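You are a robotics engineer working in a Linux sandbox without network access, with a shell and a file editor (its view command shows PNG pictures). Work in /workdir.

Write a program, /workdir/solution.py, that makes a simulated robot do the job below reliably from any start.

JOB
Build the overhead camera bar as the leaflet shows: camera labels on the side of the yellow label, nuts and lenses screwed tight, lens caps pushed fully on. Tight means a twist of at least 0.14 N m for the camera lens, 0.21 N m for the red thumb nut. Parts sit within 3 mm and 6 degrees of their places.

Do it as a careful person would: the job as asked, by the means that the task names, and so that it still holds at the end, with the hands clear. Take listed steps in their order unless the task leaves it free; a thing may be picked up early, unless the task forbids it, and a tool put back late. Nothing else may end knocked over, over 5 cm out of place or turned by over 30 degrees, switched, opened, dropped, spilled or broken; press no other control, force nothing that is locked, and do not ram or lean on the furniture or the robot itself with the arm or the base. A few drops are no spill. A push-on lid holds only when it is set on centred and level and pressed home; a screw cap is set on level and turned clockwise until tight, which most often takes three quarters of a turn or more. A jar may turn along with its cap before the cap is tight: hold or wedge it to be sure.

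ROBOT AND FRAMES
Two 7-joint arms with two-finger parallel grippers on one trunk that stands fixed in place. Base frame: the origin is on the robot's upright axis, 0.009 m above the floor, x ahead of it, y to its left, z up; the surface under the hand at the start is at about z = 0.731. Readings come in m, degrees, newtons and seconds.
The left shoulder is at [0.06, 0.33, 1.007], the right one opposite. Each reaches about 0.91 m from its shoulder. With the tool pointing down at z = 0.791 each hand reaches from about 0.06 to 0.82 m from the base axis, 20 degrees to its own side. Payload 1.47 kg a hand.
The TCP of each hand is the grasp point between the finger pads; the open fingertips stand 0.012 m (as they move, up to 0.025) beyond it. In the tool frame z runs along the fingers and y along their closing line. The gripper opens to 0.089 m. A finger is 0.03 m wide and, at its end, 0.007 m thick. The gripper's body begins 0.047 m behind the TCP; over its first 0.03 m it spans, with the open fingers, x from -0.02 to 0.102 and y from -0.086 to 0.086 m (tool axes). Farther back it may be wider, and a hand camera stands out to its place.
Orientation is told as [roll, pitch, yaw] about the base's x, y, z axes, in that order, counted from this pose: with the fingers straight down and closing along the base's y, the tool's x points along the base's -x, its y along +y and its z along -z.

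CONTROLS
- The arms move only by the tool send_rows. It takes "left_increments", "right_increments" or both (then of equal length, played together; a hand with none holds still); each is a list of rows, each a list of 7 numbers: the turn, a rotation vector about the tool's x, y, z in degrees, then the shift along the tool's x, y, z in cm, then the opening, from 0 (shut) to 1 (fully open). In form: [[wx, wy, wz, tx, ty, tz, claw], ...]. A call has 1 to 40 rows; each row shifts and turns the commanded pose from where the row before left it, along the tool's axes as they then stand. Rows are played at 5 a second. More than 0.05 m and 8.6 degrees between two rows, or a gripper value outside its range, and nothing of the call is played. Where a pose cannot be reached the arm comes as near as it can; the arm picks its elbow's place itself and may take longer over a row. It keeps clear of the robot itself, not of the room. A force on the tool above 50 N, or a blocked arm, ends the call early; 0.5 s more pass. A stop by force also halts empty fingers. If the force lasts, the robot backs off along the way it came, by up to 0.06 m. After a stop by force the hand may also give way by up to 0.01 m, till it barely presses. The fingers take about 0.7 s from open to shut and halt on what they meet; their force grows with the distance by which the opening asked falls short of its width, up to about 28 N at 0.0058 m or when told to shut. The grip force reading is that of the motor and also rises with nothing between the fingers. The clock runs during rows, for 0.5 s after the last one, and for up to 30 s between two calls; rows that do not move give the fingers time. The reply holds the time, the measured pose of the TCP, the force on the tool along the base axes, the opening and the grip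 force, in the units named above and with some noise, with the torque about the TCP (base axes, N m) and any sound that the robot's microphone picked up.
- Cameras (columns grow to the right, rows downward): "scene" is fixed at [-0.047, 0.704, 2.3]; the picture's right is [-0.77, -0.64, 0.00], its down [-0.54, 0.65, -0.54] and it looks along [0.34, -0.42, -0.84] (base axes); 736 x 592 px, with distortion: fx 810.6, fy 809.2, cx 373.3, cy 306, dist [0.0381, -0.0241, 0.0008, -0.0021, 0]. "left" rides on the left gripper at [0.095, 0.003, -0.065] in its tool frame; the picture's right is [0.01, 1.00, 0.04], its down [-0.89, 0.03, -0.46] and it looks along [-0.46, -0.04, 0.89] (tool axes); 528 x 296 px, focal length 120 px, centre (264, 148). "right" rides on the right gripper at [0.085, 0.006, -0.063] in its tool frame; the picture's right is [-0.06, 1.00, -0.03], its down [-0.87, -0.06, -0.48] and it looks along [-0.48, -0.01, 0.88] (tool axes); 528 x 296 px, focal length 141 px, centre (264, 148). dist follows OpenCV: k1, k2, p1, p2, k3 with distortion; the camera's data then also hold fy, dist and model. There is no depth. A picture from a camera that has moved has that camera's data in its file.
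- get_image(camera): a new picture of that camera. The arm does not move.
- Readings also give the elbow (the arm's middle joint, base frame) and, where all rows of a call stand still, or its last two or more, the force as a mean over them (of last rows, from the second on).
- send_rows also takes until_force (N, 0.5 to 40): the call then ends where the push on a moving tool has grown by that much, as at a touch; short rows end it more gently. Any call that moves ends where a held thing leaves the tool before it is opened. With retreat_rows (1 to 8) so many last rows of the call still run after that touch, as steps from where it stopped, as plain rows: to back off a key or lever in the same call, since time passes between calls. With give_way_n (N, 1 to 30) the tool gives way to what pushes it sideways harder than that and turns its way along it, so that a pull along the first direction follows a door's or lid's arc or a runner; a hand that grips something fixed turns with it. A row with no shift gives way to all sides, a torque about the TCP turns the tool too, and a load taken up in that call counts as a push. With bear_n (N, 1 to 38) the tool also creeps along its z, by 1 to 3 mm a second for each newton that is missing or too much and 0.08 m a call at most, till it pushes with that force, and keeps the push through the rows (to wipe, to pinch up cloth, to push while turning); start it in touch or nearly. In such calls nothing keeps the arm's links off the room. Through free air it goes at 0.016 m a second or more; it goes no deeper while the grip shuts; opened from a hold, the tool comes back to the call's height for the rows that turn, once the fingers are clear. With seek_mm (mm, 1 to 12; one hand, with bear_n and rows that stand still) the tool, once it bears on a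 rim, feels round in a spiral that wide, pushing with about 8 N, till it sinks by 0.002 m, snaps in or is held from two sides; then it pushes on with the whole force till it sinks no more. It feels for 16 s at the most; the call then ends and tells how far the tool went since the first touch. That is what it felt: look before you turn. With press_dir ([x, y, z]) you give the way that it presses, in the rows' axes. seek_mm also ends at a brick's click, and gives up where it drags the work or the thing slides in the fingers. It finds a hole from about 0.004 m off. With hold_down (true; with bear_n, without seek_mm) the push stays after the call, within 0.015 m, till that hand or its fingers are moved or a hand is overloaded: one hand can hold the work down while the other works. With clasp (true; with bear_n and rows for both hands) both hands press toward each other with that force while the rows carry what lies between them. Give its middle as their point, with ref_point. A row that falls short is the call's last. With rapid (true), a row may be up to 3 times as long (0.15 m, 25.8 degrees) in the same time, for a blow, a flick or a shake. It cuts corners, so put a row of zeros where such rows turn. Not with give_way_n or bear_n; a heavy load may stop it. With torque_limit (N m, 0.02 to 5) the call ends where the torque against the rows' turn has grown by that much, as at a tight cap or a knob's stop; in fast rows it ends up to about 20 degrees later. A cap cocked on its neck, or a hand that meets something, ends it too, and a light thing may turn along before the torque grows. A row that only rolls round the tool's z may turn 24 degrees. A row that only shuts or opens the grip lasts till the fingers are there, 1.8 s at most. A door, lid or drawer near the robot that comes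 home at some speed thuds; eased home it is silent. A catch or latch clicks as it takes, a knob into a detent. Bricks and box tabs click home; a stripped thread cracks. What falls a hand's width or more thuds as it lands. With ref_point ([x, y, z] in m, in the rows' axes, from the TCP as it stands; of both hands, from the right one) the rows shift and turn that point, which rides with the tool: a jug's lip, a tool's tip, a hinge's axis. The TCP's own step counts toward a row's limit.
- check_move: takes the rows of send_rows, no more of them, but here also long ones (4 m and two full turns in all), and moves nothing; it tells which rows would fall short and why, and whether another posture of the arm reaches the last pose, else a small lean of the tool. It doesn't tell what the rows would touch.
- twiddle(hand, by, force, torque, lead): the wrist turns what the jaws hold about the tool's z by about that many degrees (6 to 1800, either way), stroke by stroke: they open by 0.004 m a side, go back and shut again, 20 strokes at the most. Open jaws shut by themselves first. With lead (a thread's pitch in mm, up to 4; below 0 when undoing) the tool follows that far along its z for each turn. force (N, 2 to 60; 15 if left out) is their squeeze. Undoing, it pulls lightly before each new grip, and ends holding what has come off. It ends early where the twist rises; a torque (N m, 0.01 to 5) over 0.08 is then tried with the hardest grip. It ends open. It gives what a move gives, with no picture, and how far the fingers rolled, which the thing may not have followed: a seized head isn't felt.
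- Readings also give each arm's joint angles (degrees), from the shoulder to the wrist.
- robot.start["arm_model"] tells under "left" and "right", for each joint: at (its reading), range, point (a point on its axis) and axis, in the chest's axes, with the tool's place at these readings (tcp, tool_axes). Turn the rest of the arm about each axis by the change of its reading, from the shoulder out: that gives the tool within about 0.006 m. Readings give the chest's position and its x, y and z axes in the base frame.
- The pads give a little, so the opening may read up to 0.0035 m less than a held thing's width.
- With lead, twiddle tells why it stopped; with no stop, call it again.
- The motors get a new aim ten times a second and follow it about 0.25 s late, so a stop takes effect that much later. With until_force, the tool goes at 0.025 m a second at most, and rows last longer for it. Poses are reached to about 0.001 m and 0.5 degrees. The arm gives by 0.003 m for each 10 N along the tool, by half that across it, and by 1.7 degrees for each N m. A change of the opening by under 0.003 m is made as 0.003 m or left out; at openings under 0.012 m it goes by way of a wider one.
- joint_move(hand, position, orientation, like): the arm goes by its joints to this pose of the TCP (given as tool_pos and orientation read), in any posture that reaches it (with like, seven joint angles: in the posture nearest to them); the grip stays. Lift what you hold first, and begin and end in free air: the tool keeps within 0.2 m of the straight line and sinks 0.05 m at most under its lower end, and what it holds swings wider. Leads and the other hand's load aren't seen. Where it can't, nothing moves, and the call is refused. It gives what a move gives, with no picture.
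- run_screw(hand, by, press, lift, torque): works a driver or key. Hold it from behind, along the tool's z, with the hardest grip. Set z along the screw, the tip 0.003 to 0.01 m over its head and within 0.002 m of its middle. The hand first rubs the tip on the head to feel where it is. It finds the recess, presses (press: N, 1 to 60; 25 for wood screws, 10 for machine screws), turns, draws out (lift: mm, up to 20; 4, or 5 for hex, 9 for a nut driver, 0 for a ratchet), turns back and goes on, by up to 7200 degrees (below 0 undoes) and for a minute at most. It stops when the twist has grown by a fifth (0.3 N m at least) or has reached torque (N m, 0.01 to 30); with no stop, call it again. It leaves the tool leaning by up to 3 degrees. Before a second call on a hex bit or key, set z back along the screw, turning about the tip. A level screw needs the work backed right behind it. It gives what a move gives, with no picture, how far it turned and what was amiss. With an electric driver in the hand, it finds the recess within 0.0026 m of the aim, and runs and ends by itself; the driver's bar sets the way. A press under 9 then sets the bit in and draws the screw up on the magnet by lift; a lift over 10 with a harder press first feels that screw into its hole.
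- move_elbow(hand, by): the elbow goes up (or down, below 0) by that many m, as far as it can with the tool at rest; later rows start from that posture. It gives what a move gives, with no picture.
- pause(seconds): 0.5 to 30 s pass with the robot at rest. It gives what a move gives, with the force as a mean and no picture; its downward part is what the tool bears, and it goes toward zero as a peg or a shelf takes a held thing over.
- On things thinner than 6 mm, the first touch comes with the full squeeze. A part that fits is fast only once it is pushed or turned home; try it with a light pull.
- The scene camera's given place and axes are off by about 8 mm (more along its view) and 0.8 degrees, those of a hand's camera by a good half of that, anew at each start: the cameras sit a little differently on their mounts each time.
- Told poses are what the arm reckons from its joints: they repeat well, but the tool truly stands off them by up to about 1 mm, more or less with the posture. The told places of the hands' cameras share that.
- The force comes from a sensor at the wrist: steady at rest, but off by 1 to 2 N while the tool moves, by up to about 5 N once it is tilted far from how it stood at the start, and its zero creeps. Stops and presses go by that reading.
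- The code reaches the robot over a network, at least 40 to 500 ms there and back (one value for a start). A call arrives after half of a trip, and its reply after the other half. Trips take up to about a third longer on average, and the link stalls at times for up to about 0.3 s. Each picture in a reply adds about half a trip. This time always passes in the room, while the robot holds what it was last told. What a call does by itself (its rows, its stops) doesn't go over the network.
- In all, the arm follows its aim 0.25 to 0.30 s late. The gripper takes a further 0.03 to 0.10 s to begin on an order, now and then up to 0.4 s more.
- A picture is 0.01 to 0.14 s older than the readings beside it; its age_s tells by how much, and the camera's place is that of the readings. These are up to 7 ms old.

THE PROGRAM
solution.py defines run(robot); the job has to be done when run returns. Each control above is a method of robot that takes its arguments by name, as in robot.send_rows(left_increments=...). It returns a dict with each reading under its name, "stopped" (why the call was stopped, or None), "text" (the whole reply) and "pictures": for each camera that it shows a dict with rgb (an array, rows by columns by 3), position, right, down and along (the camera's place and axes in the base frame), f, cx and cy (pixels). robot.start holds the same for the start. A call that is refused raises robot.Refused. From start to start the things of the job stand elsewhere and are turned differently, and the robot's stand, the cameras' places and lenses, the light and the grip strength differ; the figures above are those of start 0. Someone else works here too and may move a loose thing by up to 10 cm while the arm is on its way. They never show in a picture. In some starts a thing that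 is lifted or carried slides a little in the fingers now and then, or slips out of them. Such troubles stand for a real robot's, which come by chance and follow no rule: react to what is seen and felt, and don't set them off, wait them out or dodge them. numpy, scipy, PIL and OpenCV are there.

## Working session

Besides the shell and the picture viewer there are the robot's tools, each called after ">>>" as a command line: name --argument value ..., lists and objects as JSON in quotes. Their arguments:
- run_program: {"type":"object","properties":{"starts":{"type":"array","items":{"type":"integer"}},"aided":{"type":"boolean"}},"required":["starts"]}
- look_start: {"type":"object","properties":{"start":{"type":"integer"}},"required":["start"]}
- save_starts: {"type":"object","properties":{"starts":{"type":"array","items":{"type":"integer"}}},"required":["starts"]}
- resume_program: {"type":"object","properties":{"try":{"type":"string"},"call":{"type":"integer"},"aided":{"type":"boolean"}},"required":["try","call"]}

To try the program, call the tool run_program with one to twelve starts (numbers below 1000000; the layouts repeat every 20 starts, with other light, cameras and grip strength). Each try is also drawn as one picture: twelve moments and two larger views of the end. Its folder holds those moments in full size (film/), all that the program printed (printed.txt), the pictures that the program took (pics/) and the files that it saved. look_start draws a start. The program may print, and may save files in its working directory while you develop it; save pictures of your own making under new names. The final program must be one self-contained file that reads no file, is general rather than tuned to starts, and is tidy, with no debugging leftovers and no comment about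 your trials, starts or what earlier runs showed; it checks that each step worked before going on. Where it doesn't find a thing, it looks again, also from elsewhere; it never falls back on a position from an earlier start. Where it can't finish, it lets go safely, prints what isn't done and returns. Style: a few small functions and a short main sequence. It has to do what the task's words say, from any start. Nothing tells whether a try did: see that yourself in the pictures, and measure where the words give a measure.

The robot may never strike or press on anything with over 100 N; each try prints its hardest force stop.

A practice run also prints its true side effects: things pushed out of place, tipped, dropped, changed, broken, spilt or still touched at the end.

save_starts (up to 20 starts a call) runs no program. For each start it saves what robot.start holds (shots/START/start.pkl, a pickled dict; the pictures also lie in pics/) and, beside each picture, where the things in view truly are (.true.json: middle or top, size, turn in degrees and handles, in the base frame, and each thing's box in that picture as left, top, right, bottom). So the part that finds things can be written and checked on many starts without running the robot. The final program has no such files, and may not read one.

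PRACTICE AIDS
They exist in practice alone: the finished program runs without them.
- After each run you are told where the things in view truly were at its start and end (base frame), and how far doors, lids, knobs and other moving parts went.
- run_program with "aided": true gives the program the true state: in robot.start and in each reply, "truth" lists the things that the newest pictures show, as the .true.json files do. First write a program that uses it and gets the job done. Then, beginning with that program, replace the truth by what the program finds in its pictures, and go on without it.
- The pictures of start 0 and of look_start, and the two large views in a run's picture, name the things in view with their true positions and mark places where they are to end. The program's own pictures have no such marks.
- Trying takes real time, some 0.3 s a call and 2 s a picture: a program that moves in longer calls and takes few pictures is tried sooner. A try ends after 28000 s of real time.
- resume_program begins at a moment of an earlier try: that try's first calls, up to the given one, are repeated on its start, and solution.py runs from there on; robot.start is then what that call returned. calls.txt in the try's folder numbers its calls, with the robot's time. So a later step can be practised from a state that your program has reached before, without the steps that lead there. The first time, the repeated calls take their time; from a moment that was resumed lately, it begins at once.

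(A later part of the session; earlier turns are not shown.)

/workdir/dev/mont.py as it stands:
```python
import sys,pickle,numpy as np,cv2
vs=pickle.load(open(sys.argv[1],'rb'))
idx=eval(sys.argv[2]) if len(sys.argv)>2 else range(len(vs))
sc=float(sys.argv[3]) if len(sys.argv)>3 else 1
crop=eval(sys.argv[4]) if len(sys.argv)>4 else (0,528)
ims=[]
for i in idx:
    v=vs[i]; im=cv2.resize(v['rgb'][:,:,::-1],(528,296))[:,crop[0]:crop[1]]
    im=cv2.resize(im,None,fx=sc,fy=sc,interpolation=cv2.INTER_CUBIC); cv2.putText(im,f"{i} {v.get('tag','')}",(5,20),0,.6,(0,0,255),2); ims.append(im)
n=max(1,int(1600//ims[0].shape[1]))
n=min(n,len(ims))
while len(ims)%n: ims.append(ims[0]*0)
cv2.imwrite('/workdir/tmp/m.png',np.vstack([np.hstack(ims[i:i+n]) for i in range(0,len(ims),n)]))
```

View /workdir/tmp/m.png

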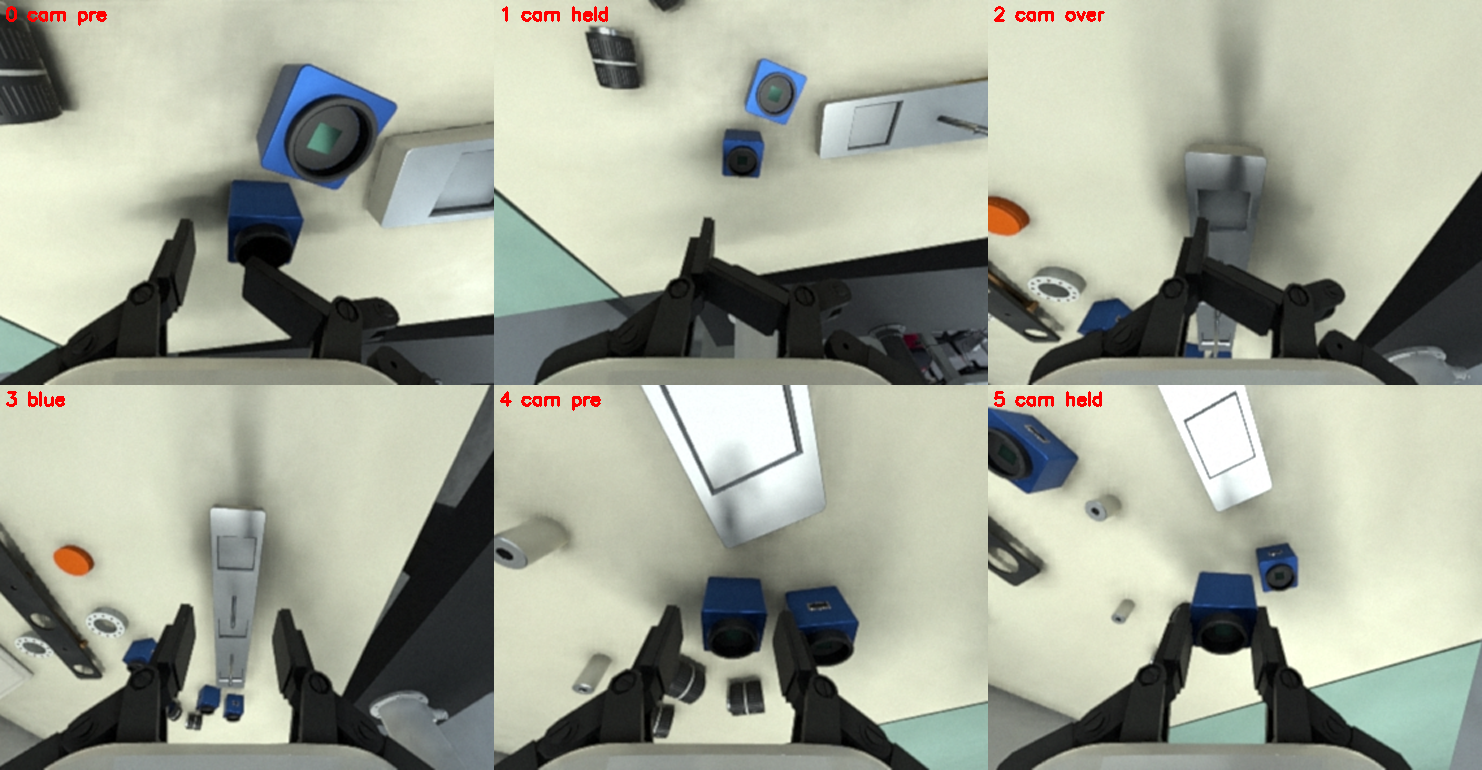

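```bash
mkdir -p /workdir/src && cd /workdir/src
cat > a_core.py <<'E'
"""Builds the overhead camera bar: cameras, spacers, plate, nuts, lenses, ring lights, caps.

Lengths are in metres and angles in degrees; a pose is a 4 x 4 matrix in the base frame.
"""
import itertools
from dataclasses import dataclass, field

import cv2
import numpy as np
from scipy import ndimage
from scipy.optimize import least_squares
from scipy.spatial.transform import Rotation

X, Y, Z = np.eye(3)
norm = np.linalg.norm


class Trouble(Exception):
    """A step did not go as planned."""


# ---------------------------------------------------------------- poses

def shift(x=0.0, y=0.0, z=0.0):
    pose = np.eye(4)
    pose[:3, 3] = x, y, z
    return pose


def turn(x=0.0, y=0.0, z=0.0):
    pose = np.eye(4)
    pose[:3, :3] = cv2.Rodrigues(np.radians([x, y, z]))[0]
    return pose


def inv(pose):
    return np.linalg.inv(pose)


def apply(pose, points):
    return np.asarray(points) @ pose[:3, :3].T + pose[:3, 3]


def unit(v):
    return v / np.maximum(norm(v, axis=-1, keepdims=True), 1e-12)


def wrap(angle, period=360):
    return (angle + period / 2) % period - period / 2


def heading(v):
    return np.degrees(np.arctan2(v[1], v[0]))


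def angle_about(axis, a, b):
    return np.degrees(np.arctan2(axis @ np.cross(a, b), a @ b))


def turn_between(a, b):
    """The rotation vector, in a's axes, that turns pose a into pose b."""
    return Rotation.from_matrix(a[:3, :3].T @ b[:3, :3]).as_rotvec(degrees=True)


def at_height(pose, z):
    return shift(z=z - pose[2, 3]) @ pose


def tool_pose(point, yaw, lean=0.0):
    """Fingers down and the hand camera towards yaw; a lean tips the fingers that way."""
    return shift(*point) @ turn(z=yaw) @ turn(x=180) @ turn(y=lean)


E
cat > b_arm.py <<'E'
# ---------------------------------------------------------------- arms

FULL_OPENING = 0.089
WRIST_DROP, WRIST_OFFSET = 0.247, 0.076
UPPER_ARM, FOREARM = 0.2977, 0.3512
UPPER_ARM_BEND, FOREARM_BEND = 10.16, 12.75


def finger_length(opening):
    """How far the fingertips stand beyond the TCP; they swing out on links as they close."""
    return np.sqrt(0.055 ** 2 - (opening / 2 - 0.009) ** 2) - 0.0297


class Arm:
    def __init__(self, robot, name):
        self.robot, self.name = robot, name
        self.side = 1 if name == "left" else -1
        self.reply = robot.start
        self.shoulder = np.add(robot.start["chest position"], robot.start["arm_model"][name]["point"][0])
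        self.aim = self.pose
        self.claw = 1.0
        picture = robot.start["pictures"][name]
        camera = shift(*picture["position"])
        camera[:3, :3] = Rotation.from_matrix(np.c_[picture["right"], picture["down"], picture["along"]]).as_matrix()
        self.mount = inv(self.pose) @ camera

    def read(self, what):
        return np.array(self.reply[f"{self.name}_{what}"])

    @property
    def pose(self):
        roll, pitch, yaw = self.read("orientation")
        return shift(*self.read("tool_pos")) @ turn(z=yaw) @ turn(y=pitch) @ turn(x=roll) @ turn(y=180)

    def joints(self, pose, spare=0.008, roll_limit=150):
        """The joint angles that reach a pose with the elbow up, or None."""
        along = pose[:3, 2]
        flange = pose[:3, 3] - WRIST_DROP * along - self.shoulder
        forearm = unit(flange * [1, 1, 0]) - 0.3 * Z
        for _ in range(5):
            offset = unit(forearm - (forearm @ along) * along)
            wrist = flange - WRIST_OFFSET * offset
            reach, out = norm(wrist), unit(wrist * [1, 1, 0])
            rise = np.arcsin(wrist[2] / reach)
            at_shoulder, at_wrist = (np.arccos(np.clip((a * a + reach ** 2 - b * b) / (2 * a * reach), -1, 1))
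                                     for a, b in ((UPPER_ARM, FOREARM), (FOREARM, UPPER_ARM)))
            slope = rise - at_wrist - np.radians(FOREARM_BEND)
            forearm = np.cos(slope) * out + np.sin(slope) * Z
        hinge = unit(np.cross(forearm, along))
        second = 90 - np.degrees(rise + at_shoulder) - UPPER_ARM_BEND
        angles = [-self.side * heading(out), second, 0.0, 90 - np.degrees(slope) - second,
                  -self.side * angle_about(forearm, np.cross(Z, out), hinge), angle_about(hinge, forearm, along),
                  self.side * angle_about(-along, offset, pose[:3, 0])]
        fits = (0.2 < reach < UPPER_ARM + FOREARM - spare and wrist[0] > 0.05
                and abs(angles[4]) < 130 and 15 < angles[5] < 150 and abs(angles[6]) < roll_limit)
        return angles if fits else None

    def call(self, control, **arguments):
        self.reply = getattr(self.robot, control)(**arguments)
        self.aim = self.pose
        return self.reply["stopped"]

    def play(self, poses, **options):
        """Sends the tool through the poses, one row each; returns why it stopped early, if it did."""
        for first in range(0, len(poses), 40):
            chain = [self.aim] + poses[first:first + 40]
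            rows = [[*turn_between(a, b).tolist(), *(100 * (inv(a) @ b)[:3, 3]).tolist(), self.claw]
                    for a, b in zip(chain, chain[1:])]
            stopped = self.call("send_rows", **{self.name + "_increments": rows}, **options)
            if stopped:
                return stopped
            if norm(chain[-1][:3, 3] - self.aim[:3, 3]) < 0.003 and "bear_n" not in options:
                self.aim = chain[-1]
        return None

    def way(self, goal, step, spin=0.0):
        """Poses on the straight line to the goal, turning by spin about the upright on the way."""
        start = self.aim
        rest = turn_between(turn(z=spin) @ start, goal)
        line = goal[:3, 3] - start[:3, 3]
        count = int(max(norm(line) / step, (abs(spin) + norm(rest)) / 8.4)) + 1
        poses = [turn(z=spin * t) @ start @ turn(*rest * t) for t in np.arange(1, count + 1) / count]
        for k, pose in enumerate(poses, 1):
            pose[:3, 3] = start[:3, 3] + line * k / count
        return poses

    def move(self, goal, step=0.03, **options):
        return self.play(self.way(goal, step), **options)

    def travel(self, goal, step=0.04):
        """A long move through free air, turning the way round that the wrist allows."""
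        spin = wrap(heading(goal[:3, 1]) - heading(self.aim[:3, 1]))
        for option in (spin, spin - np.copysign(360, spin)):
            poses = self.way(goal, step, option)
            postures = [self.joints(pose, spare=0.002, roll_limit=170) for pose in poses]
            if all(postures):
                rolls = [self.read("joint angles")[6]] + [angles[6] for angles in postures]
                if np.abs(np.diff(rolls)).max() < 90:
                    return self.play(poses)
        return self.swing(goal)

    def swing(self, goal):
        """A move by the joints, which also sets the elbow upright again."""
        angles = Rotation.from_matrix((goal @ turn(y=180))[:3, :3]).as_euler("xyz", degrees=True)
        return self.call("joint_move", hand=self.name, position=goal[:3, 3].tolist(), orientation=angles.tolist(),
                         like=[float(a) for a in self.joints(goal, spare=0.0, roll_limit=175)])

    def set_opening(self, opening):
        self.claw = float(np.clip(opening / FULL_OPENING, 0, 1))
        self.play([self.aim])
        return float(self.read("opening"))


E
cat > ../dev/mech.py <<'E'
import pickle, time
VIEWS=[]
def st(a,tag):
    p=a.pose; e=(p[:3,3]-a.aim[:3,3])*1000
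    print(f"{tag}: t={a.reply['clock']} xy={p[:2,3]} h={1000*(p[2,3]-Z0):.1f} e={np.round(e,1)} F={a.read('force')} T={a.read('ft_torque')} w={a.read('opening')} gf={a.read('grip_force')}", (a.reply['stopped'] or '')[:150], a.reply.get('sound',''))
def pic(a,tag=''):
    r=a.robot.get_image(camera=a.name); v=dict(r['pictures'][a.name]); v.update(tag=tag,cam=a.name,tool=a.pose,mount=a.mount,opening=float(a.read('opening')),truth=r.get('truth'),q=a.read('joint angles')); VIEWS.append(v); pickle.dump(VIEWS,open('views.pkl','wb')); return v
def tr(a,name,near=None,show=True):
    ts=[t for t in pic(a,name)['truth'] if name in t['name']]
    if near is not None: ts=sorted(ts,key=lambda t:norm(np.array(t['centre'][:2])-near))[:1]
    if show: print('  truth',[(t['centre'],t['yaw'],t['tilt'],t['foot_top_z']) for t in ts])
    return ts
def pick(a,xy,yaw,w,tip,tag,H=0.14,name=None,lean=0):
    a.claw=min(1,(w+.02)/.089)
    for i in range(3):
        a.travel(tool_pose([*xy,Z0+H],yaw,lean)); a.move(tool_pose([*xy,Z0+.075],yaw,lean))
        ts=tr(a,name or tag,xy,False)
        if not ts or norm(np.array(ts[0]['centre'][:2])-xy)<.003: break
        print('moved',xy,ts[0]['centre']); xy=np.array(ts[0]['centre'][:2]); a.move(at_height(a.aim,Z0+H))
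    a.move(tool_pose([*xy,Z0+tip+finger_length(w)],yaw,lean),.005,until_force=3)
    a.set_opening(0); st(a,tag+' grip')
    a.move(at_height(a.aim,Z0+H)); a.play([a.aim]*3); st(a,tag+' up'); pic(a,tag+' held')
def place(a,xy,yaw,top,bottom,tag,H=0.14,force=6):
    a.travel(tool_pose([*xy,Z0+H],yaw)); a.move(tool_pose([*xy,Z0+top],yaw)); st(a,tag+' over'); pic(a,tag+' over')
    a.move(tool_pose([*xy,Z0+bottom],yaw),.002,until_force=force); a.reply['stopped']=str(a.reply['stopped'])[:14]; st(a,tag+' down')
def release(a,w,tag,H=0.14):
    a.set_opening(w+.012); a.move(at_height(a.aim,Z0+H)); tr(a,tag,a.aim[:2,3])
E
cd ../dev; cat > e3.py <<'E'
S=0.96; Z0=0.7445; BAR=np.array([0.463,0.062]); U=np.array([0,1.])
def run(robot):
    L,R=Arm(robot,'left'),Arm(robot,'right')
    R.swing(tool_pose([0.4,-0.4,0.95],0)); print(R.read('joint angles'),np.round(R.joints(R.pose),1))
    L.swing(tool_pose([0.44,0.2,0.92],60,25)); print(L.read('joint angles'),np.round(L.joints(L.pose),1))
    for xy,g,gp,k in (((0.44,0.324),78,0,-1),((0.507,0.277),-27-90,90,0),((0.606,0.134),18,0,1)):
        pick(L,np.array(xy),g,.04*S,.014,'blue')
        place(L,BAR+U*k*.125*S,gp,.014+.024+.028,.04,'cam'); release(L,.04,'blue')
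    for xy,k in (((0.583,0.187),-1),((0.654,0.296),1)):
        pick(L,np.array(xy),0,.018*S,.008,'spacer')
        place(L,BAR+U*k*.0625*S,0,.008+.025+.074,.04,'spacer'); release(L,.018,'spacer')
    pick(L,np.array((0.729,0.068)),-86,.046*S,.007,'clamp plate',H=.13)
    place(L,BAR,-90,.02+.074,.055,'plate'); release(L,.046,'clamp plate')
    tr(L,'camera bar')
    L.travel(tool_pose([0.4,0.4,0.95],0))
E
cat ../src/a_core.py ../src/b_arm.py mech.py e3.py > ../solution.py
```

```text
(no output)
```

>>> run_program --starts '[21]' --aided true

```text
start 21: the program crashed; ended at 111 s after 77 calls; force stops 0; side effects: none; picture: runs/007_start21/film.png
truly, at the start (base frame, m): camera bar middle [0.463, 0.063, 0.779], turned 90.0 degrees; clamp plate middle [0.729, 0.068, 0.758], turned 94.0 degrees; blue camera middle [0.44, 0.324, 0.766], turned 168.0 degrees; ring light middle [0.648, 0.073, 0.751], turned 110.0 degrees; orange lens cap middle [0.758, -0.179, 0.75], turned 61.0 degrees; blue camera middle [0.507, 0.277, 0.766], turned -117.0 degrees; ring light middle [0.774, 0.131, 0.751], turned 94.0 degrees; orange lens cap middle [0.55, -0.268, 0.75], turned -147.0 degrees; blue camera middle [0.606, 0.134, 0.766], turned 108.0 degrees; ring light middle [0.602, -0.457, 0.751], turned -33.0 degrees; orange lens cap middle [0.654, -0.03, 0.75], turned -118.0 degrees; bar spacer middle [0.654, 0.297, 0.759], turned -53.0 degrees; bar spacer middle [0.583, 0.187, 0.759], turned -65.0 degrees; camera lens middle [0.588, 0.342, 0.76], turned 108.0 degrees; camera lens middle [0.67, 0.408, 0.76], turned -50.0 degrees; camera lens middle [0.547, 0.401, 0.76], turned -14.0 degrees
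truly, at the end (base frame, m): camera bar middle [0.463, 0.063, 0.779], turned 90.0 degrees; clamp plate middle [0.729, 0.068, 0.758], turned 94.0 degrees; blue camera middle [0.463, -0.058, 0.779], turned 90.0 degrees; ring light middle [0.648, 0.073, 0.751], turned 110.0 degrees; orange lens cap middle [0.758, -0.179, 0.75], turned 61.0 degrees; blue camera middle [0.464, 0.062, 0.782], turned 89.0 degrees; ring light middle [0.774, 0.131, 0.751], turned 94.0 degrees; orange lens cap middle [0.55, -0.268, 0.75], turned -147.0 degrees; blue camera middle [0.463, 0.182, 0.779], turned 90.0 degrees; ring light middle [0.602, -0.457, 0.751], turned -33.0 degrees; orange lens cap middle [0.654, -0.03, 0.75], turned -118.0 degrees; bar spacer middle [0.463, 0.123, 0.778], turned -45.0 degrees; bar spacer middle [0.463, 0.002, 0.778], turned -68.0 degrees; camera lens middle [0.588, 0.342, 0.76], turned 108.0 degrees; camera lens middle [0.67, 0.408, 0.76], turned -50.0 degrees; camera lens middle [0.547, 0.401, 0.76], turned -14.0 degrees
: t=62.2 xy=[0.606  0.1341] h=139.2 e=[ 0.   0.1 -0.8] F=[-0.4  0.1 -0.9] T=[-0.02 -0.06  0.  ] w=0.0384 gf=28.1  
cam over: t=65.0 xy=[0.4629 0.1828] h=65.5 e=[-0.1  0.8 -0.5] F=[-0.3  0.  -0.5] T=[-0.01 -0.05  0.  ] w=0.0384 gf=27.7  
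cam down: t=67.8 xy=[0.4633 0.1827] h=51.0 e=[0. 0. 0.] F=[-0.7  0.6  0.9] T=[-0.04 -0.01 -0.01] w=0.0384 gf=27.6 stopped in row 
  truth [([0.464, 0.182, 0.779], 90.0, 0, [0.758, 0.8])]
spacer grip: t=76.6 xy=[0.5828 0.187 ] h=33.2 e=[-0.2  0.  -0.1] F=[-0.3  0.2  0.3] T=[-0.03 -0.05  0.  ] w=0.0161 gf=27.5  
spacer up: t=79.3 xy=[0.5827 0.1874] h=139.6 e=[-0.3  0.4 -0.4] F=[-0.5  0.4 -0.1] T=[-0.06 -0.08 -0.01] w=0.0161 gf=28.1  
spacer over: t=82.2 xy=[0.4629 0.0023] h=107.7 e=[-0.1  0.3  0.7] F=[-0.2  0.4  0. ] T=[-0.07 -0.04  0.  ] w=0.0161 gf=28.0  
spacer down: t=89.2 xy=[0.4629 0.0027] h=52.4 e=[0. 0. 0.] F=[-0.5  0.4  0.6] T=[-0.02 -0.06  0.  ] w=0.0161 gf=27.7 stopped in row 
  truth [([0.463, 0.002, 0.778], -68.0, 0, [0.764, 0.793])]
spacer grip: t=99.1 xy=[0.6536 0.2955] h=33.7 e=[-0.4 -0.5  0.4] F=[-0.6  0.1  0.4] T=[-0.02 -0.09  0.  ] w=0.0167 gf=27.9  
spacer up: t=101.7 xy=[0.6532 0.2956] h=140.1 e=[-0.8 -0.4  0.1] F=[-0.5  0.2 -0.2] T=[-0.03 -0.09  0.  ] w=0.0167 gf=27.7  
spacer over: t=104.9 xy=[0.4628 0.1214] h=107.8 e=[-0.2 -0.6  0.8] F=[-0.3  0.4  0. ] T=[-0.06 -0.05  0.  ] w=0.0167 gf=27.9  
spacer down: t=108.3 xy=[0.4629 0.1227] h=85.5 e=[0. 0. 0.] F=[1.  2.5 0.2] T=[ 0.07 -0.11  0.  ] w=0.0167 gf=28.0 stopped in row 
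  truth [([0.463, 0.123, 0.778], -45.0, 0, [0.764, 0.793])]
Traceback (most recent call last):
  File "solution.py", line 225, in run
    pick(L,np.array((0.729,0.068)),-86,.046*S,.007,'clamp plate',H=.13)
    ~~~~^^^^^^^^^^^^^^^^^^^^^^^^^^^^^^^^^^^^^^^^^^^^^^^^^^^^^^^^^^^^^^^
  File "solution.py", line 202, in pick
    a.travel(tool_pose([*xy,Z0+H],yaw,lean)); a.move(tool_pose([*xy,Z0+.075],yaw,lean))
    ~~~~~~~~^^^^^^^^^^^^^^^^^^^^^^^^^^^^^^^^
  File "solution.py", line 173, in travel
    return self.swing(goal)
           ~~~~~~~~~~^^^^^^
  File "solution.py", line 179, in swing
    like=[float(a) for a in self.joints(goal, spare=0.0, roll_limit=175)])
                            ~~~~~~~~~~~^^^^^^^^^^^^^^^^^^^^^^^^^^^^^^^^^
TypeError: 'NoneType' object is not iterable
```

```bash
cd /workdir; head -14 runs/007_start21/printed.txt | cut -c1-200; tail -5 runs/007_start21/calls.txt; python3 dev/mont.py runs/007_start21/views.pkl "[1,2,3,6,7,13,14,15,19]" 1.6 "(104,424)"
```

```text
[-10.8 -22.8  -0.6 142.2  -0.5  60.7 -11.2] [-11.5 -22.8   0.  142.2  -0.2  60.7 -11.5]
[ 27.8  -9.2   2.9 137.4 -30.1  56.  108.8] [ 30.9  -9.2   0.  137.3 -30.7  56.3 109.2]
blue grip: t=16.6 xy=[0.4396 0.3242] h=38.0 e=[-0.4  0.2 -0.3] F=[-0.5  0.  -0.1] T=[ 0.01 -0.09  0.  ] w=0.0384 gf=27.6  
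blue up: t=19.3 xy=[0.4396 0.3244] h=139.6 e=[-0.4  0.4 -0.4] F=[-0.3  0.1 -0.9] T=[-0.02 -0.04  0.  ] w=0.0384 gf=27.3  
cam over: t=23.3 xy=[ 0.4626 -0.058 ] h=66.8 e=[-0.4 -0.   0.8] F=[-0.5 -0.1 -0.9] T=[ 0.01 -0.07  0.  ] w=0.0384 gf=27.8  
cam down: t=26.1 xy=[ 0.4627 -0.0574] h=51.7 e=[0. 0. 0.] F=[-0.1  0.4  0.2] T=[ 0.06 -0.05  0.03] w=0.0384 gf=27.9 stopped in row 
  truth [([0.463, -0.058, 0.779], 90.0, 0, [0.758, 0.8])]
blue grip: t=37.3 xy=[0.5061 0.2768] h=36.6 e=[-0.9 -0.2 -1.7] F=[-0.4  0.1  0.1] T=[-0.02 -0.06  0.  ] w=0.0384 gf=27.4  
blue up: t=40.0 xy=[0.5068 0.2771] h=138.6 e=[-0.2  0.1 -1.4] F=[-0.4 -0.1 -0.9] T=[ 0.   -0.06  0.  ] w=0.0384 gf=27.7  
cam over: t=47.0 xy=[0.4628 0.0614] h=65.0 e=[-0.2 -0.6 -1. ] F=[-0.6 -0.1 -0.7] T=[ 0.01 -0.09  0.01] w=0.0384 gf=27.7  
cam down: t=49.3 xy=[0.4631 0.061 ] h=55.5 e=[0. 0. 0.] F=[-0.4  0.1  0.2] T=[-0.04 -0.07  0.01] w=0.0384 gf=27.2 stopped in row 
  truth [([0.464, 0.062, 0.782], 89.0, 9, [0.758, 0.806])]
blue grip: t=59.5 xy=[0.6057 0.1342] h=37.7 e=[-0.3  0.2 -0.6] F=[-0.4 -0.1  0.1] T=[ 0.01 -0.08  0.01] w=0.0384 gf=28.0  
blue up: t=62.2 xy=[0.606  0.1341] h=139.2 e=[ 0.   0.1 -0.8] F=[-0.4  0.1 -0.9] T=[-0.02 -0.06  0.  ] w=0.0384 gf=28.1  
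73 105.0 s get_image
74 108.3 s send_rows
75 109.4 s send_rows
76 110.4 s send_rows
77 110.5 s get_image
```

View /workdir/tmp/m.png

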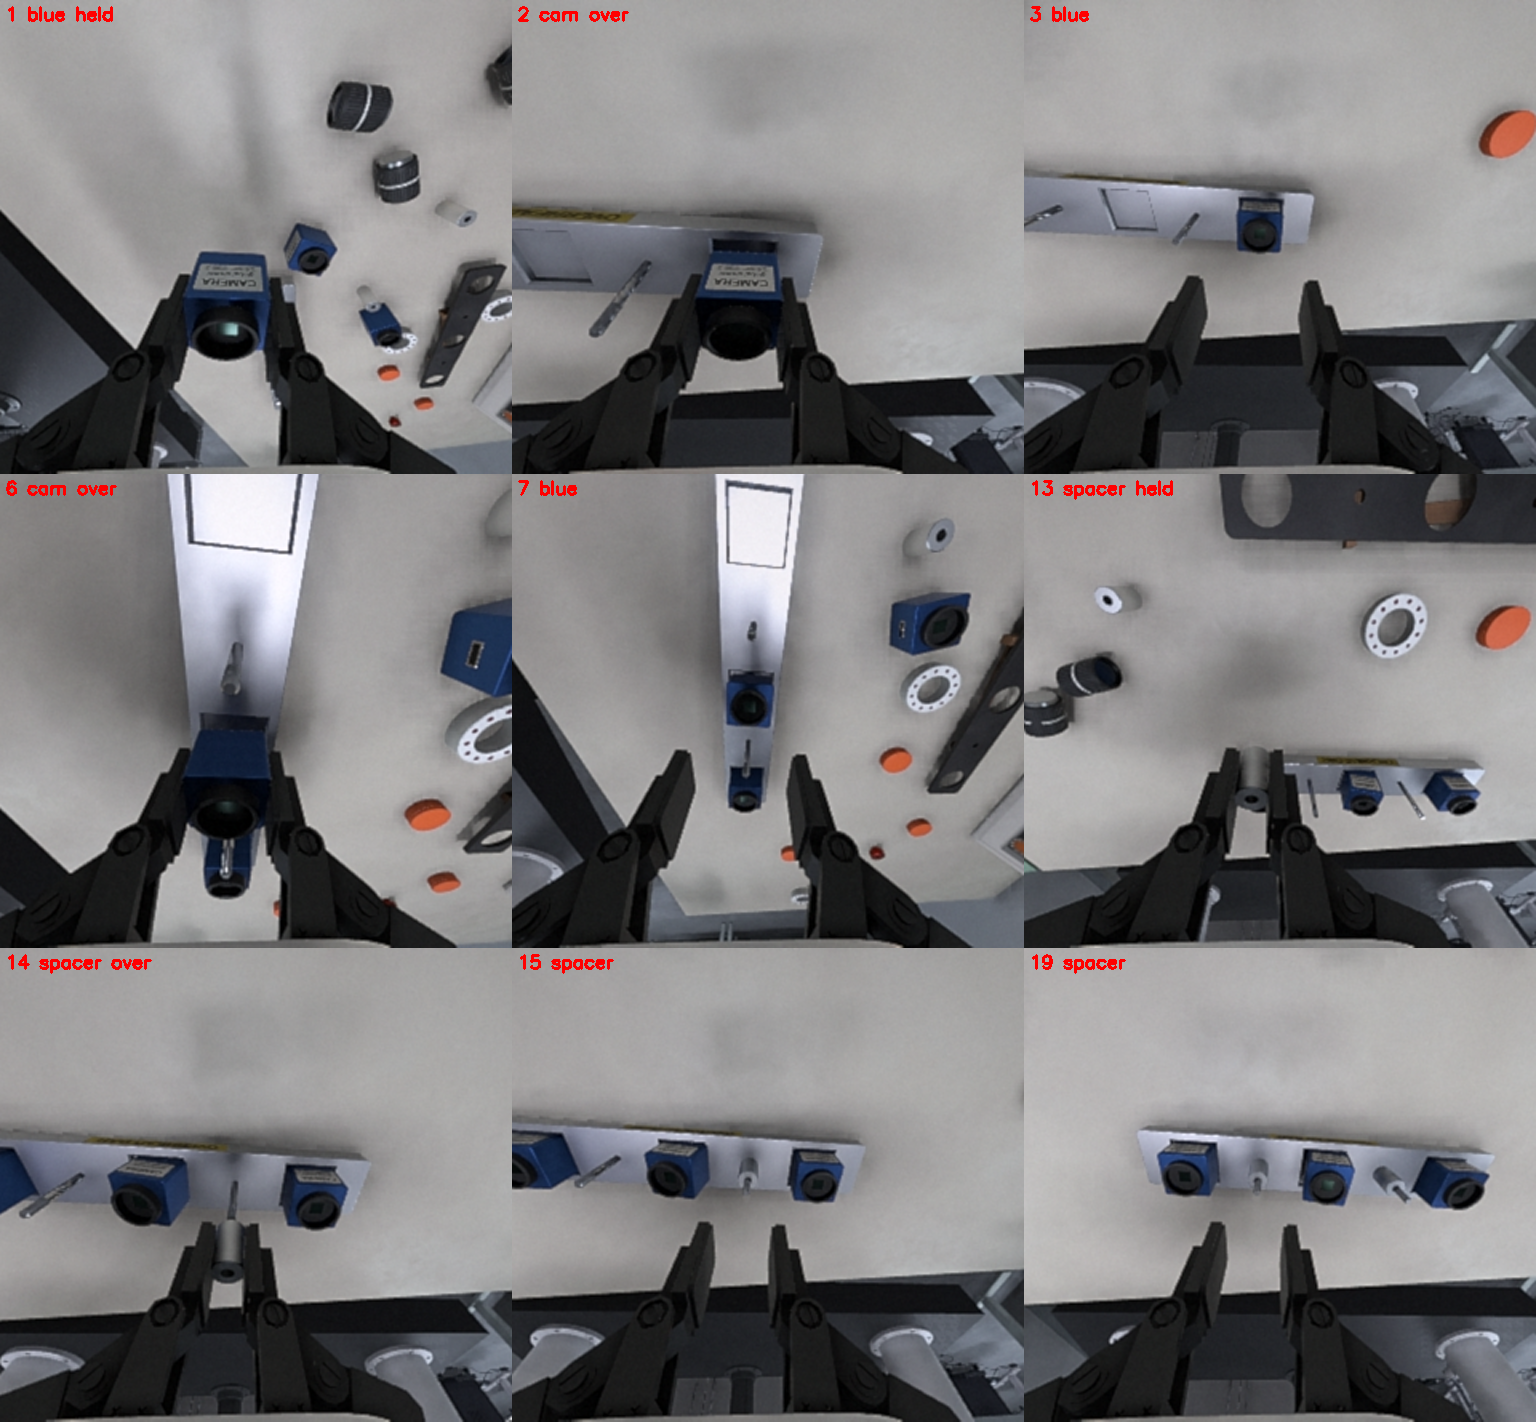

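```bash
cd /workdir/dev; cat > e4.py <<'E'
S=0.96; Z0=0.7445; BAR=np.array([0.4633,0.0625]); U=np.array([0,1.])
def extra(a):
    known=('clock','left','right','chest')
    print('   TEXT',[l for l in a.reply['text'].split('\n') if not l.startswith(known)], [k for k in a.reply if not k.startswith(known)])
def run(robot):
    L,R=Arm(robot,'left'),Arm(robot,'right')
    L.claw=.06/.089
    L.travel(tool_pose([*BAR,Z0+.13],0)); L.move(tool_pose([*BAR,Z0+.056],0),.005,until_force=3); L.set_opening(0); st(L,'regrip')
    L.move(tool_pose([BAR[0]+.0015,BAR[1]+.002,Z0+.07],0)); L.move(at_height(L.aim,Z0+.04),.002,until_force=3); st(L,'rim')
    L.play([L.aim]*5,bear_n=8,seek_mm=4); st(L,'seek'); extra(L)
    release(L,.04,'blue')
    pick(L,np.array((0.729,0.068))+[0,.006],-86,.046*S,.009,'xx',H=.13,lean=20)
    L.travel(tool_pose([*(BAR+[0,.006]),Z0+.13],-90,20)); L.move(at_height(L.aim,Z0+.095)); st(L,'over'); pic(L,'plate over')
    L.move(at_height(L.aim,Z0+.055),.002,until_force=4); st(L,'down'); pic(L,'plate down'); tr(L,'clamp plate')
    if L.pose[2,3]>Z0+.07:
        L.play([L.aim]*5,bear_n=8,seek_mm=4); st(L,'seek'); extra(L)
    release(L,.046,'clamp plate')
    tr(L,'camera bar')
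    L.travel(tool_pose([0.4,0.4,0.95],0))
    pick(R,np.array((0.669,-0.302)),0,.028*S,.004,'nut')
    place(R,BAR-U*.0625*S,0,.029+.074,.07,'nut',force=4)
    for i in range(4):
        R.call('twiddle',hand='right',by=720,force=15,torque=0.3,lead=1.0); st(R,'tw'); extra(R); tr(R,'nut',R.aim[:2,3]); tr(R,'camera bar')
        if 'twist' in (R.reply['stopped'] or ''): break
E
sed -i 's/picture = robot.start\["pictures"\]\[name\]/picture = robot.get_image(camera=name)["pictures"][name]/' ../src/b_arm.py
cat ../src/a_core.py ../src/b_arm.py mech.py e4.py > ../solution.py
```

```text
(no output)
```

>>> resume_program --try "007_start21" --call 76 --aided true

```text
start 21: the program ran to its end; ended at 226 s after 55 calls; force stops 0; side effects: the hand isn't clear of rig bar; picture: runs/008_start21/film.png
truly, at the start (base frame, m): camera bar middle [0.463, 0.063, 0.779], turned 90.0 degrees; clamp plate middle [0.729, 0.068, 0.758], turned 94.0 degrees; blue camera middle [0.44, 0.324, 0.766], turned 168.0 degrees; ring light middle [0.648, 0.073, 0.751], turned 110.0 degrees; orange lens cap middle [0.758, -0.179, 0.75], turned 61.0 degrees; blue camera middle [0.507, 0.277, 0.766], turned -117.0 degrees; ring light middle [0.774, 0.131, 0.751], turned 94.0 degrees; orange lens cap middle [0.55, -0.268, 0.75], turned -147.0 degrees; blue camera middle [0.606, 0.134, 0.766], turned 108.0 degrees; ring light middle [0.602, -0.457, 0.751], turned -33.0 degrees; orange lens cap middle [0.654, -0.03, 0.75], turned -118.0 degrees; bar spacer middle [0.654, 0.297, 0.759], turned -53.0 degrees; bar spacer middle [0.583, 0.187, 0.759], turned -65.0 degrees; camera lens middle [0.588, 0.342, 0.76], turned 108.0 degrees; camera lens middle [0.67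, 0.408, 0.76], turned -50.0 degrees; camera lens middle [0.547, 0.401, 0.76], turned -14.0 degrees
truly, at the end (base frame, m): 
was asked; the commanded pose now lies on the row's line, as far along as th 
  truth [([0.464, 0.062, 0.816], 90.0, 0, [0.813, 0.818])]
seek: t=175.0 xy=[0.4604 0.0712] h=83.1 e=[0. 0. 0.] F=[-6.2  6.4  9.2] T=[ 0.06 -0.04  0.07] w=0.044 gf=27.9  
   TEXT ['the left tool went since the first touch: [-0.0039, 0.0036, -0.0067]'] ['stopped', 'text', 'the left tool went since the first touch', 'truth', 'pictures']
  truth [([0.46, 0.064, 0.81], 92.0, 6, [0.792, 0.828])]
  truth [([0.457, 0.064, 0.779], 90.0, 0, [0.745, 0.813])]
nut grip: t=190.9 xy=[ 0.6695 -0.3026] h=28.8 e=[ 0.5 -0.6 -0.3] F=[0.  0.1 0. ] T=[-0.02  0.01  0.  ] w=0.0257 gf=27.9  
nut up: t=193.5 xy=[ 0.6689 -0.3018] h=140.2 e=[-0.1  0.2  0.2] F=[ 0.   0.1 -0.1] T=[ 0.    0.   -0.01] w=0.0257 gf=27.9  
nut over: t=197.5 xy=[0.4635 0.0028] h=103.8 e=[0.2 0.3 0.8] F=[-0.3  0.4  0.2] T=[-0.05 -0.04  0.  ] w=0.0257 gf=27.7  
nut down: t=198.9 xy=[0.4636 0.0029] h=103.3 e=[0. 0. 0.] F=[0.  0.3 0.4] T=[-0.02 -0.03  0.  ] w=0.0257 gf=27.9 stopped in row 
tw: t=218.7 xy=[0.4633 0.0031] h=99.2 e=[0. 0. 0.] F=[0.1 0.2 0.2] T=[-0.03  0.02  0.  ] w=0.0 gf=22.8 the grip shut on nothing 
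   TEXT ['fingers rolled: 120.0', 'strokes: 2', 'stopped: the grip shut on nothing'] ['stopped', 'text', 'fingers rolled', 'strokes', 'truth', 'pictures']
  truth []
  truth [([0.457, 0.064, 0.779], 90.0, 0, [0.745, 0.813])]
tw: t=221.1 xy=[0.4633 0.0031] h=99.2 e=[0. 0. 0.] F=[0.1 0.1 0.1] T=[-0.02  0.02  0.  ] w=0.0 gf=22.8 the jaws are shut, and hold nothing 
   TEXT ['fingers rolled: 0.0', 'strokes: 0', 'stopped: the jaws are shut, and hold nothing'] ['stopped', 'text', 'fingers rolled', 'strokes', 'truth', 'pictures']
  truth []
  truth [([0.457, 0.064, 0.779], 90.0, 0, [0.745, 0.813])]
tw: t=223.5 xy=[0.4633 0.0031] h=99.2 e=[0. 0. 0.] F=[0.1 0.  0.1] T=[0.   0.02 0.  ] w=0.0 gf=22.6 the jaws are shut, and hold nothing 
   TEXT ['fingers rolled: 0.0', 'strokes: 0', 'stopped: the jaws are shut, and hold nothing'] ['stopped', 'text', 'fingers rolled', 'strokes', 'truth', 'pictures']
  truth []
  truth [([0.457, 0.064, 0.779], 90.0, 0, [0.745, 0.813])]
tw: t=225.9 xy=[0.4633 0.0031] h=99.2 e=[0. 0. 0.] F=[0.2 0.1 0.3] T=[-0.01  0.04  0.  ] w=0.0 gf=22.3 the jaws are shut, and hold nothing 
   TEXT ['fingers rolled: 0.0', 'strokes: 0', 'stopped: the jaws are shut, and hold nothing'] ['stopped', 'text', 'fingers rolled', 'strokes', 'truth', 'pictures']
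  truth []
  truth [([0.457, 0.064, 0.779], 90.0, 0, [0.745, 0.813])]
```

```bash
cd /workdir; head -12 runs/008_start21/printed.txt | cut -c1-200; python3 dev/mont.py runs/008_start21/views.pkl "[1,2,3,4,6,10]" 1.0 "(0,528)"
```

```text
regrip: t=117.6 xy=[0.464  0.0622] h=57.0 e=[ 0.7 -0.3  1. ] F=[-0.4  0.1  0.1] T=[-0.01 -0.04  0.  ] w=0.0403 gf=27.4  
rim: t=120.3 xy=[0.4647 0.0645] h=61.1 e=[0. 0. 0.] F=[-0.8  0.  -0.1] T=[-0.01 -0.06 -0.01] w=0.0403 gf=27.7 stopped in row 7 (left hand): the force on the tool changed by as much as was asked; the c
seek: t=138.2 xy=[0.457  0.0656] h=52.3 e=[0. 0. 0.] F=[ 8.  -5.1  4.1] T=[-0.1  -0.28 -0.15] w=0.0384 gf=22.0  
   TEXT ['the left tool went since the first touch: [-0.0075, 0.0018, -0.0011]'] ['stopped', 'text', 'the left tool went since the first touch', 'truth', 'pictures']
  truth [([0.457, 0.064, 0.779], 91.0, 0, [0.758, 0.8])]
xx grip: t=149.7 xy=[0.7294 0.0746] h=32.4 e=[ 0.4  0.6 -0.3] F=[-0.8  0.   0.9] T=[ 0.08 -0.11  0.02] w=0.044 gf=27.8  
xx up: t=152.4 xy=[0.7289 0.0747] h=129.4 e=[-0.1  0.7 -0.6] F=[-1.1  0.2 -0.4] T=[ 0.03 -0.13  0.03] w=0.044 gf=28.1  
over: t=155.7 xy=[0.4632 0.0687] h=94.9 e=[-0.1  0.2 -0.1] F=[-0.9  0.1 -0.4] T=[ 0.03 -0.11  0.02] w=0.044 gf=28.1  
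down: t=157.5 xy=[0.4638 0.0683] h=89.9 e=[0. 0. 0.] F=[-1.2  0.4  0.8] T=[-0.03 -0.12  0.01] w=0.044 gf=28.0 stopped in row 5 (left hand): the force on the tool changed by as much as was asked; the c
  truth [([0.464, 0.062, 0.816], 90.0, 0, [0.813, 0.818])]
seek: t=175.0 xy=[0.4604 0.0712] h=83.1 e=[0. 0. 0.] F=[-6.2  6.4  9.2] T=[ 0.06 -0.04  0.07] w=0.044 gf=27.9  
   TEXT ['the left tool went since the first touch: [-0.0039, 0.0036, -0.0067]'] ['stopped', 'text', 'the left tool went since the first touch', 'truth', 'pictures']
```

View /workdir/tmp/m.png

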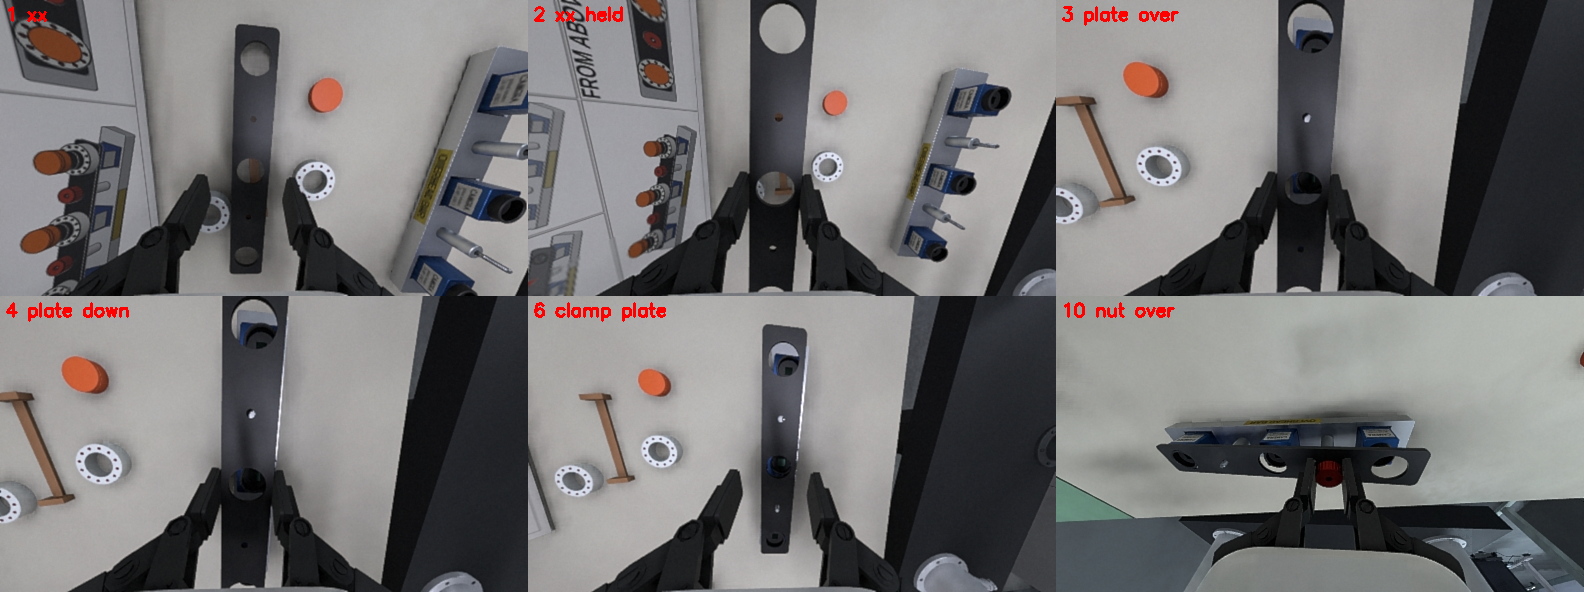

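```bash
cd /workdir/dev
cat > e5.py <<'E'
def run(robot):
    global Z0
    T={tuple(t['centre']):t for t in robot.start['truth']}
    Z0=[t for t in T.values() if t['name']=='camera bar'][0]['foot_top_z'][0]
    L,R=Arm(robot,'left'),Arm(robot,'right')
    park=lambda a: tool_pose([0.3,a.side*0.62,1.05],a.side*50)
    R.swing(park(R))
    for a in (L,R):
        first=True
        for x,y,lean in ((.40,.53,20),(.40,.28,20),(.40,.05,20),(.58,.05,35),(.58,.28,35),(.58,.53,35)):
            g=tool_pose([x,a.side*y,0.945],0,lean)
            (a.swing if first else a.travel)(g); first=False
            a.call('pause',seconds=.5); pic(a,'survey')
        t=min([t for t in T.values() if t['name'] in('blue camera','orange lens cap')],key=lambda t:norm(np.array(t['centre'][:2])-[.53,a.side*.28]))
        c=np.array(t['centre']); d=c[:2]-a.shoulder[:2]; hd=heading(d)
        c[:2]=a.shoulder[:2]+unit(d)*np.clip(norm(d),.45,.58)
        for yaw,lean,back in ((-110,0,.09),(-110,25,0),(-40,0,0),(-40,0,.09),(40,0,.09),(40,0,0),(110,25,0),(110,0,.09)):
            g=tool_pose([c[0],c[1],Z0+.11],hd+yaw)@shift(x=-back)@turn(y=lean)
            a.travel(g); a.call('pause',seconds=.5); pic(a,'orbit')
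        a.travel(at_height(a.aim,.95)); a.swing(park(a))
E
cat ../src/a_core.py ../src/b_arm.py mech.py e5.py > ../solution.py
```

```text
(no output)
```

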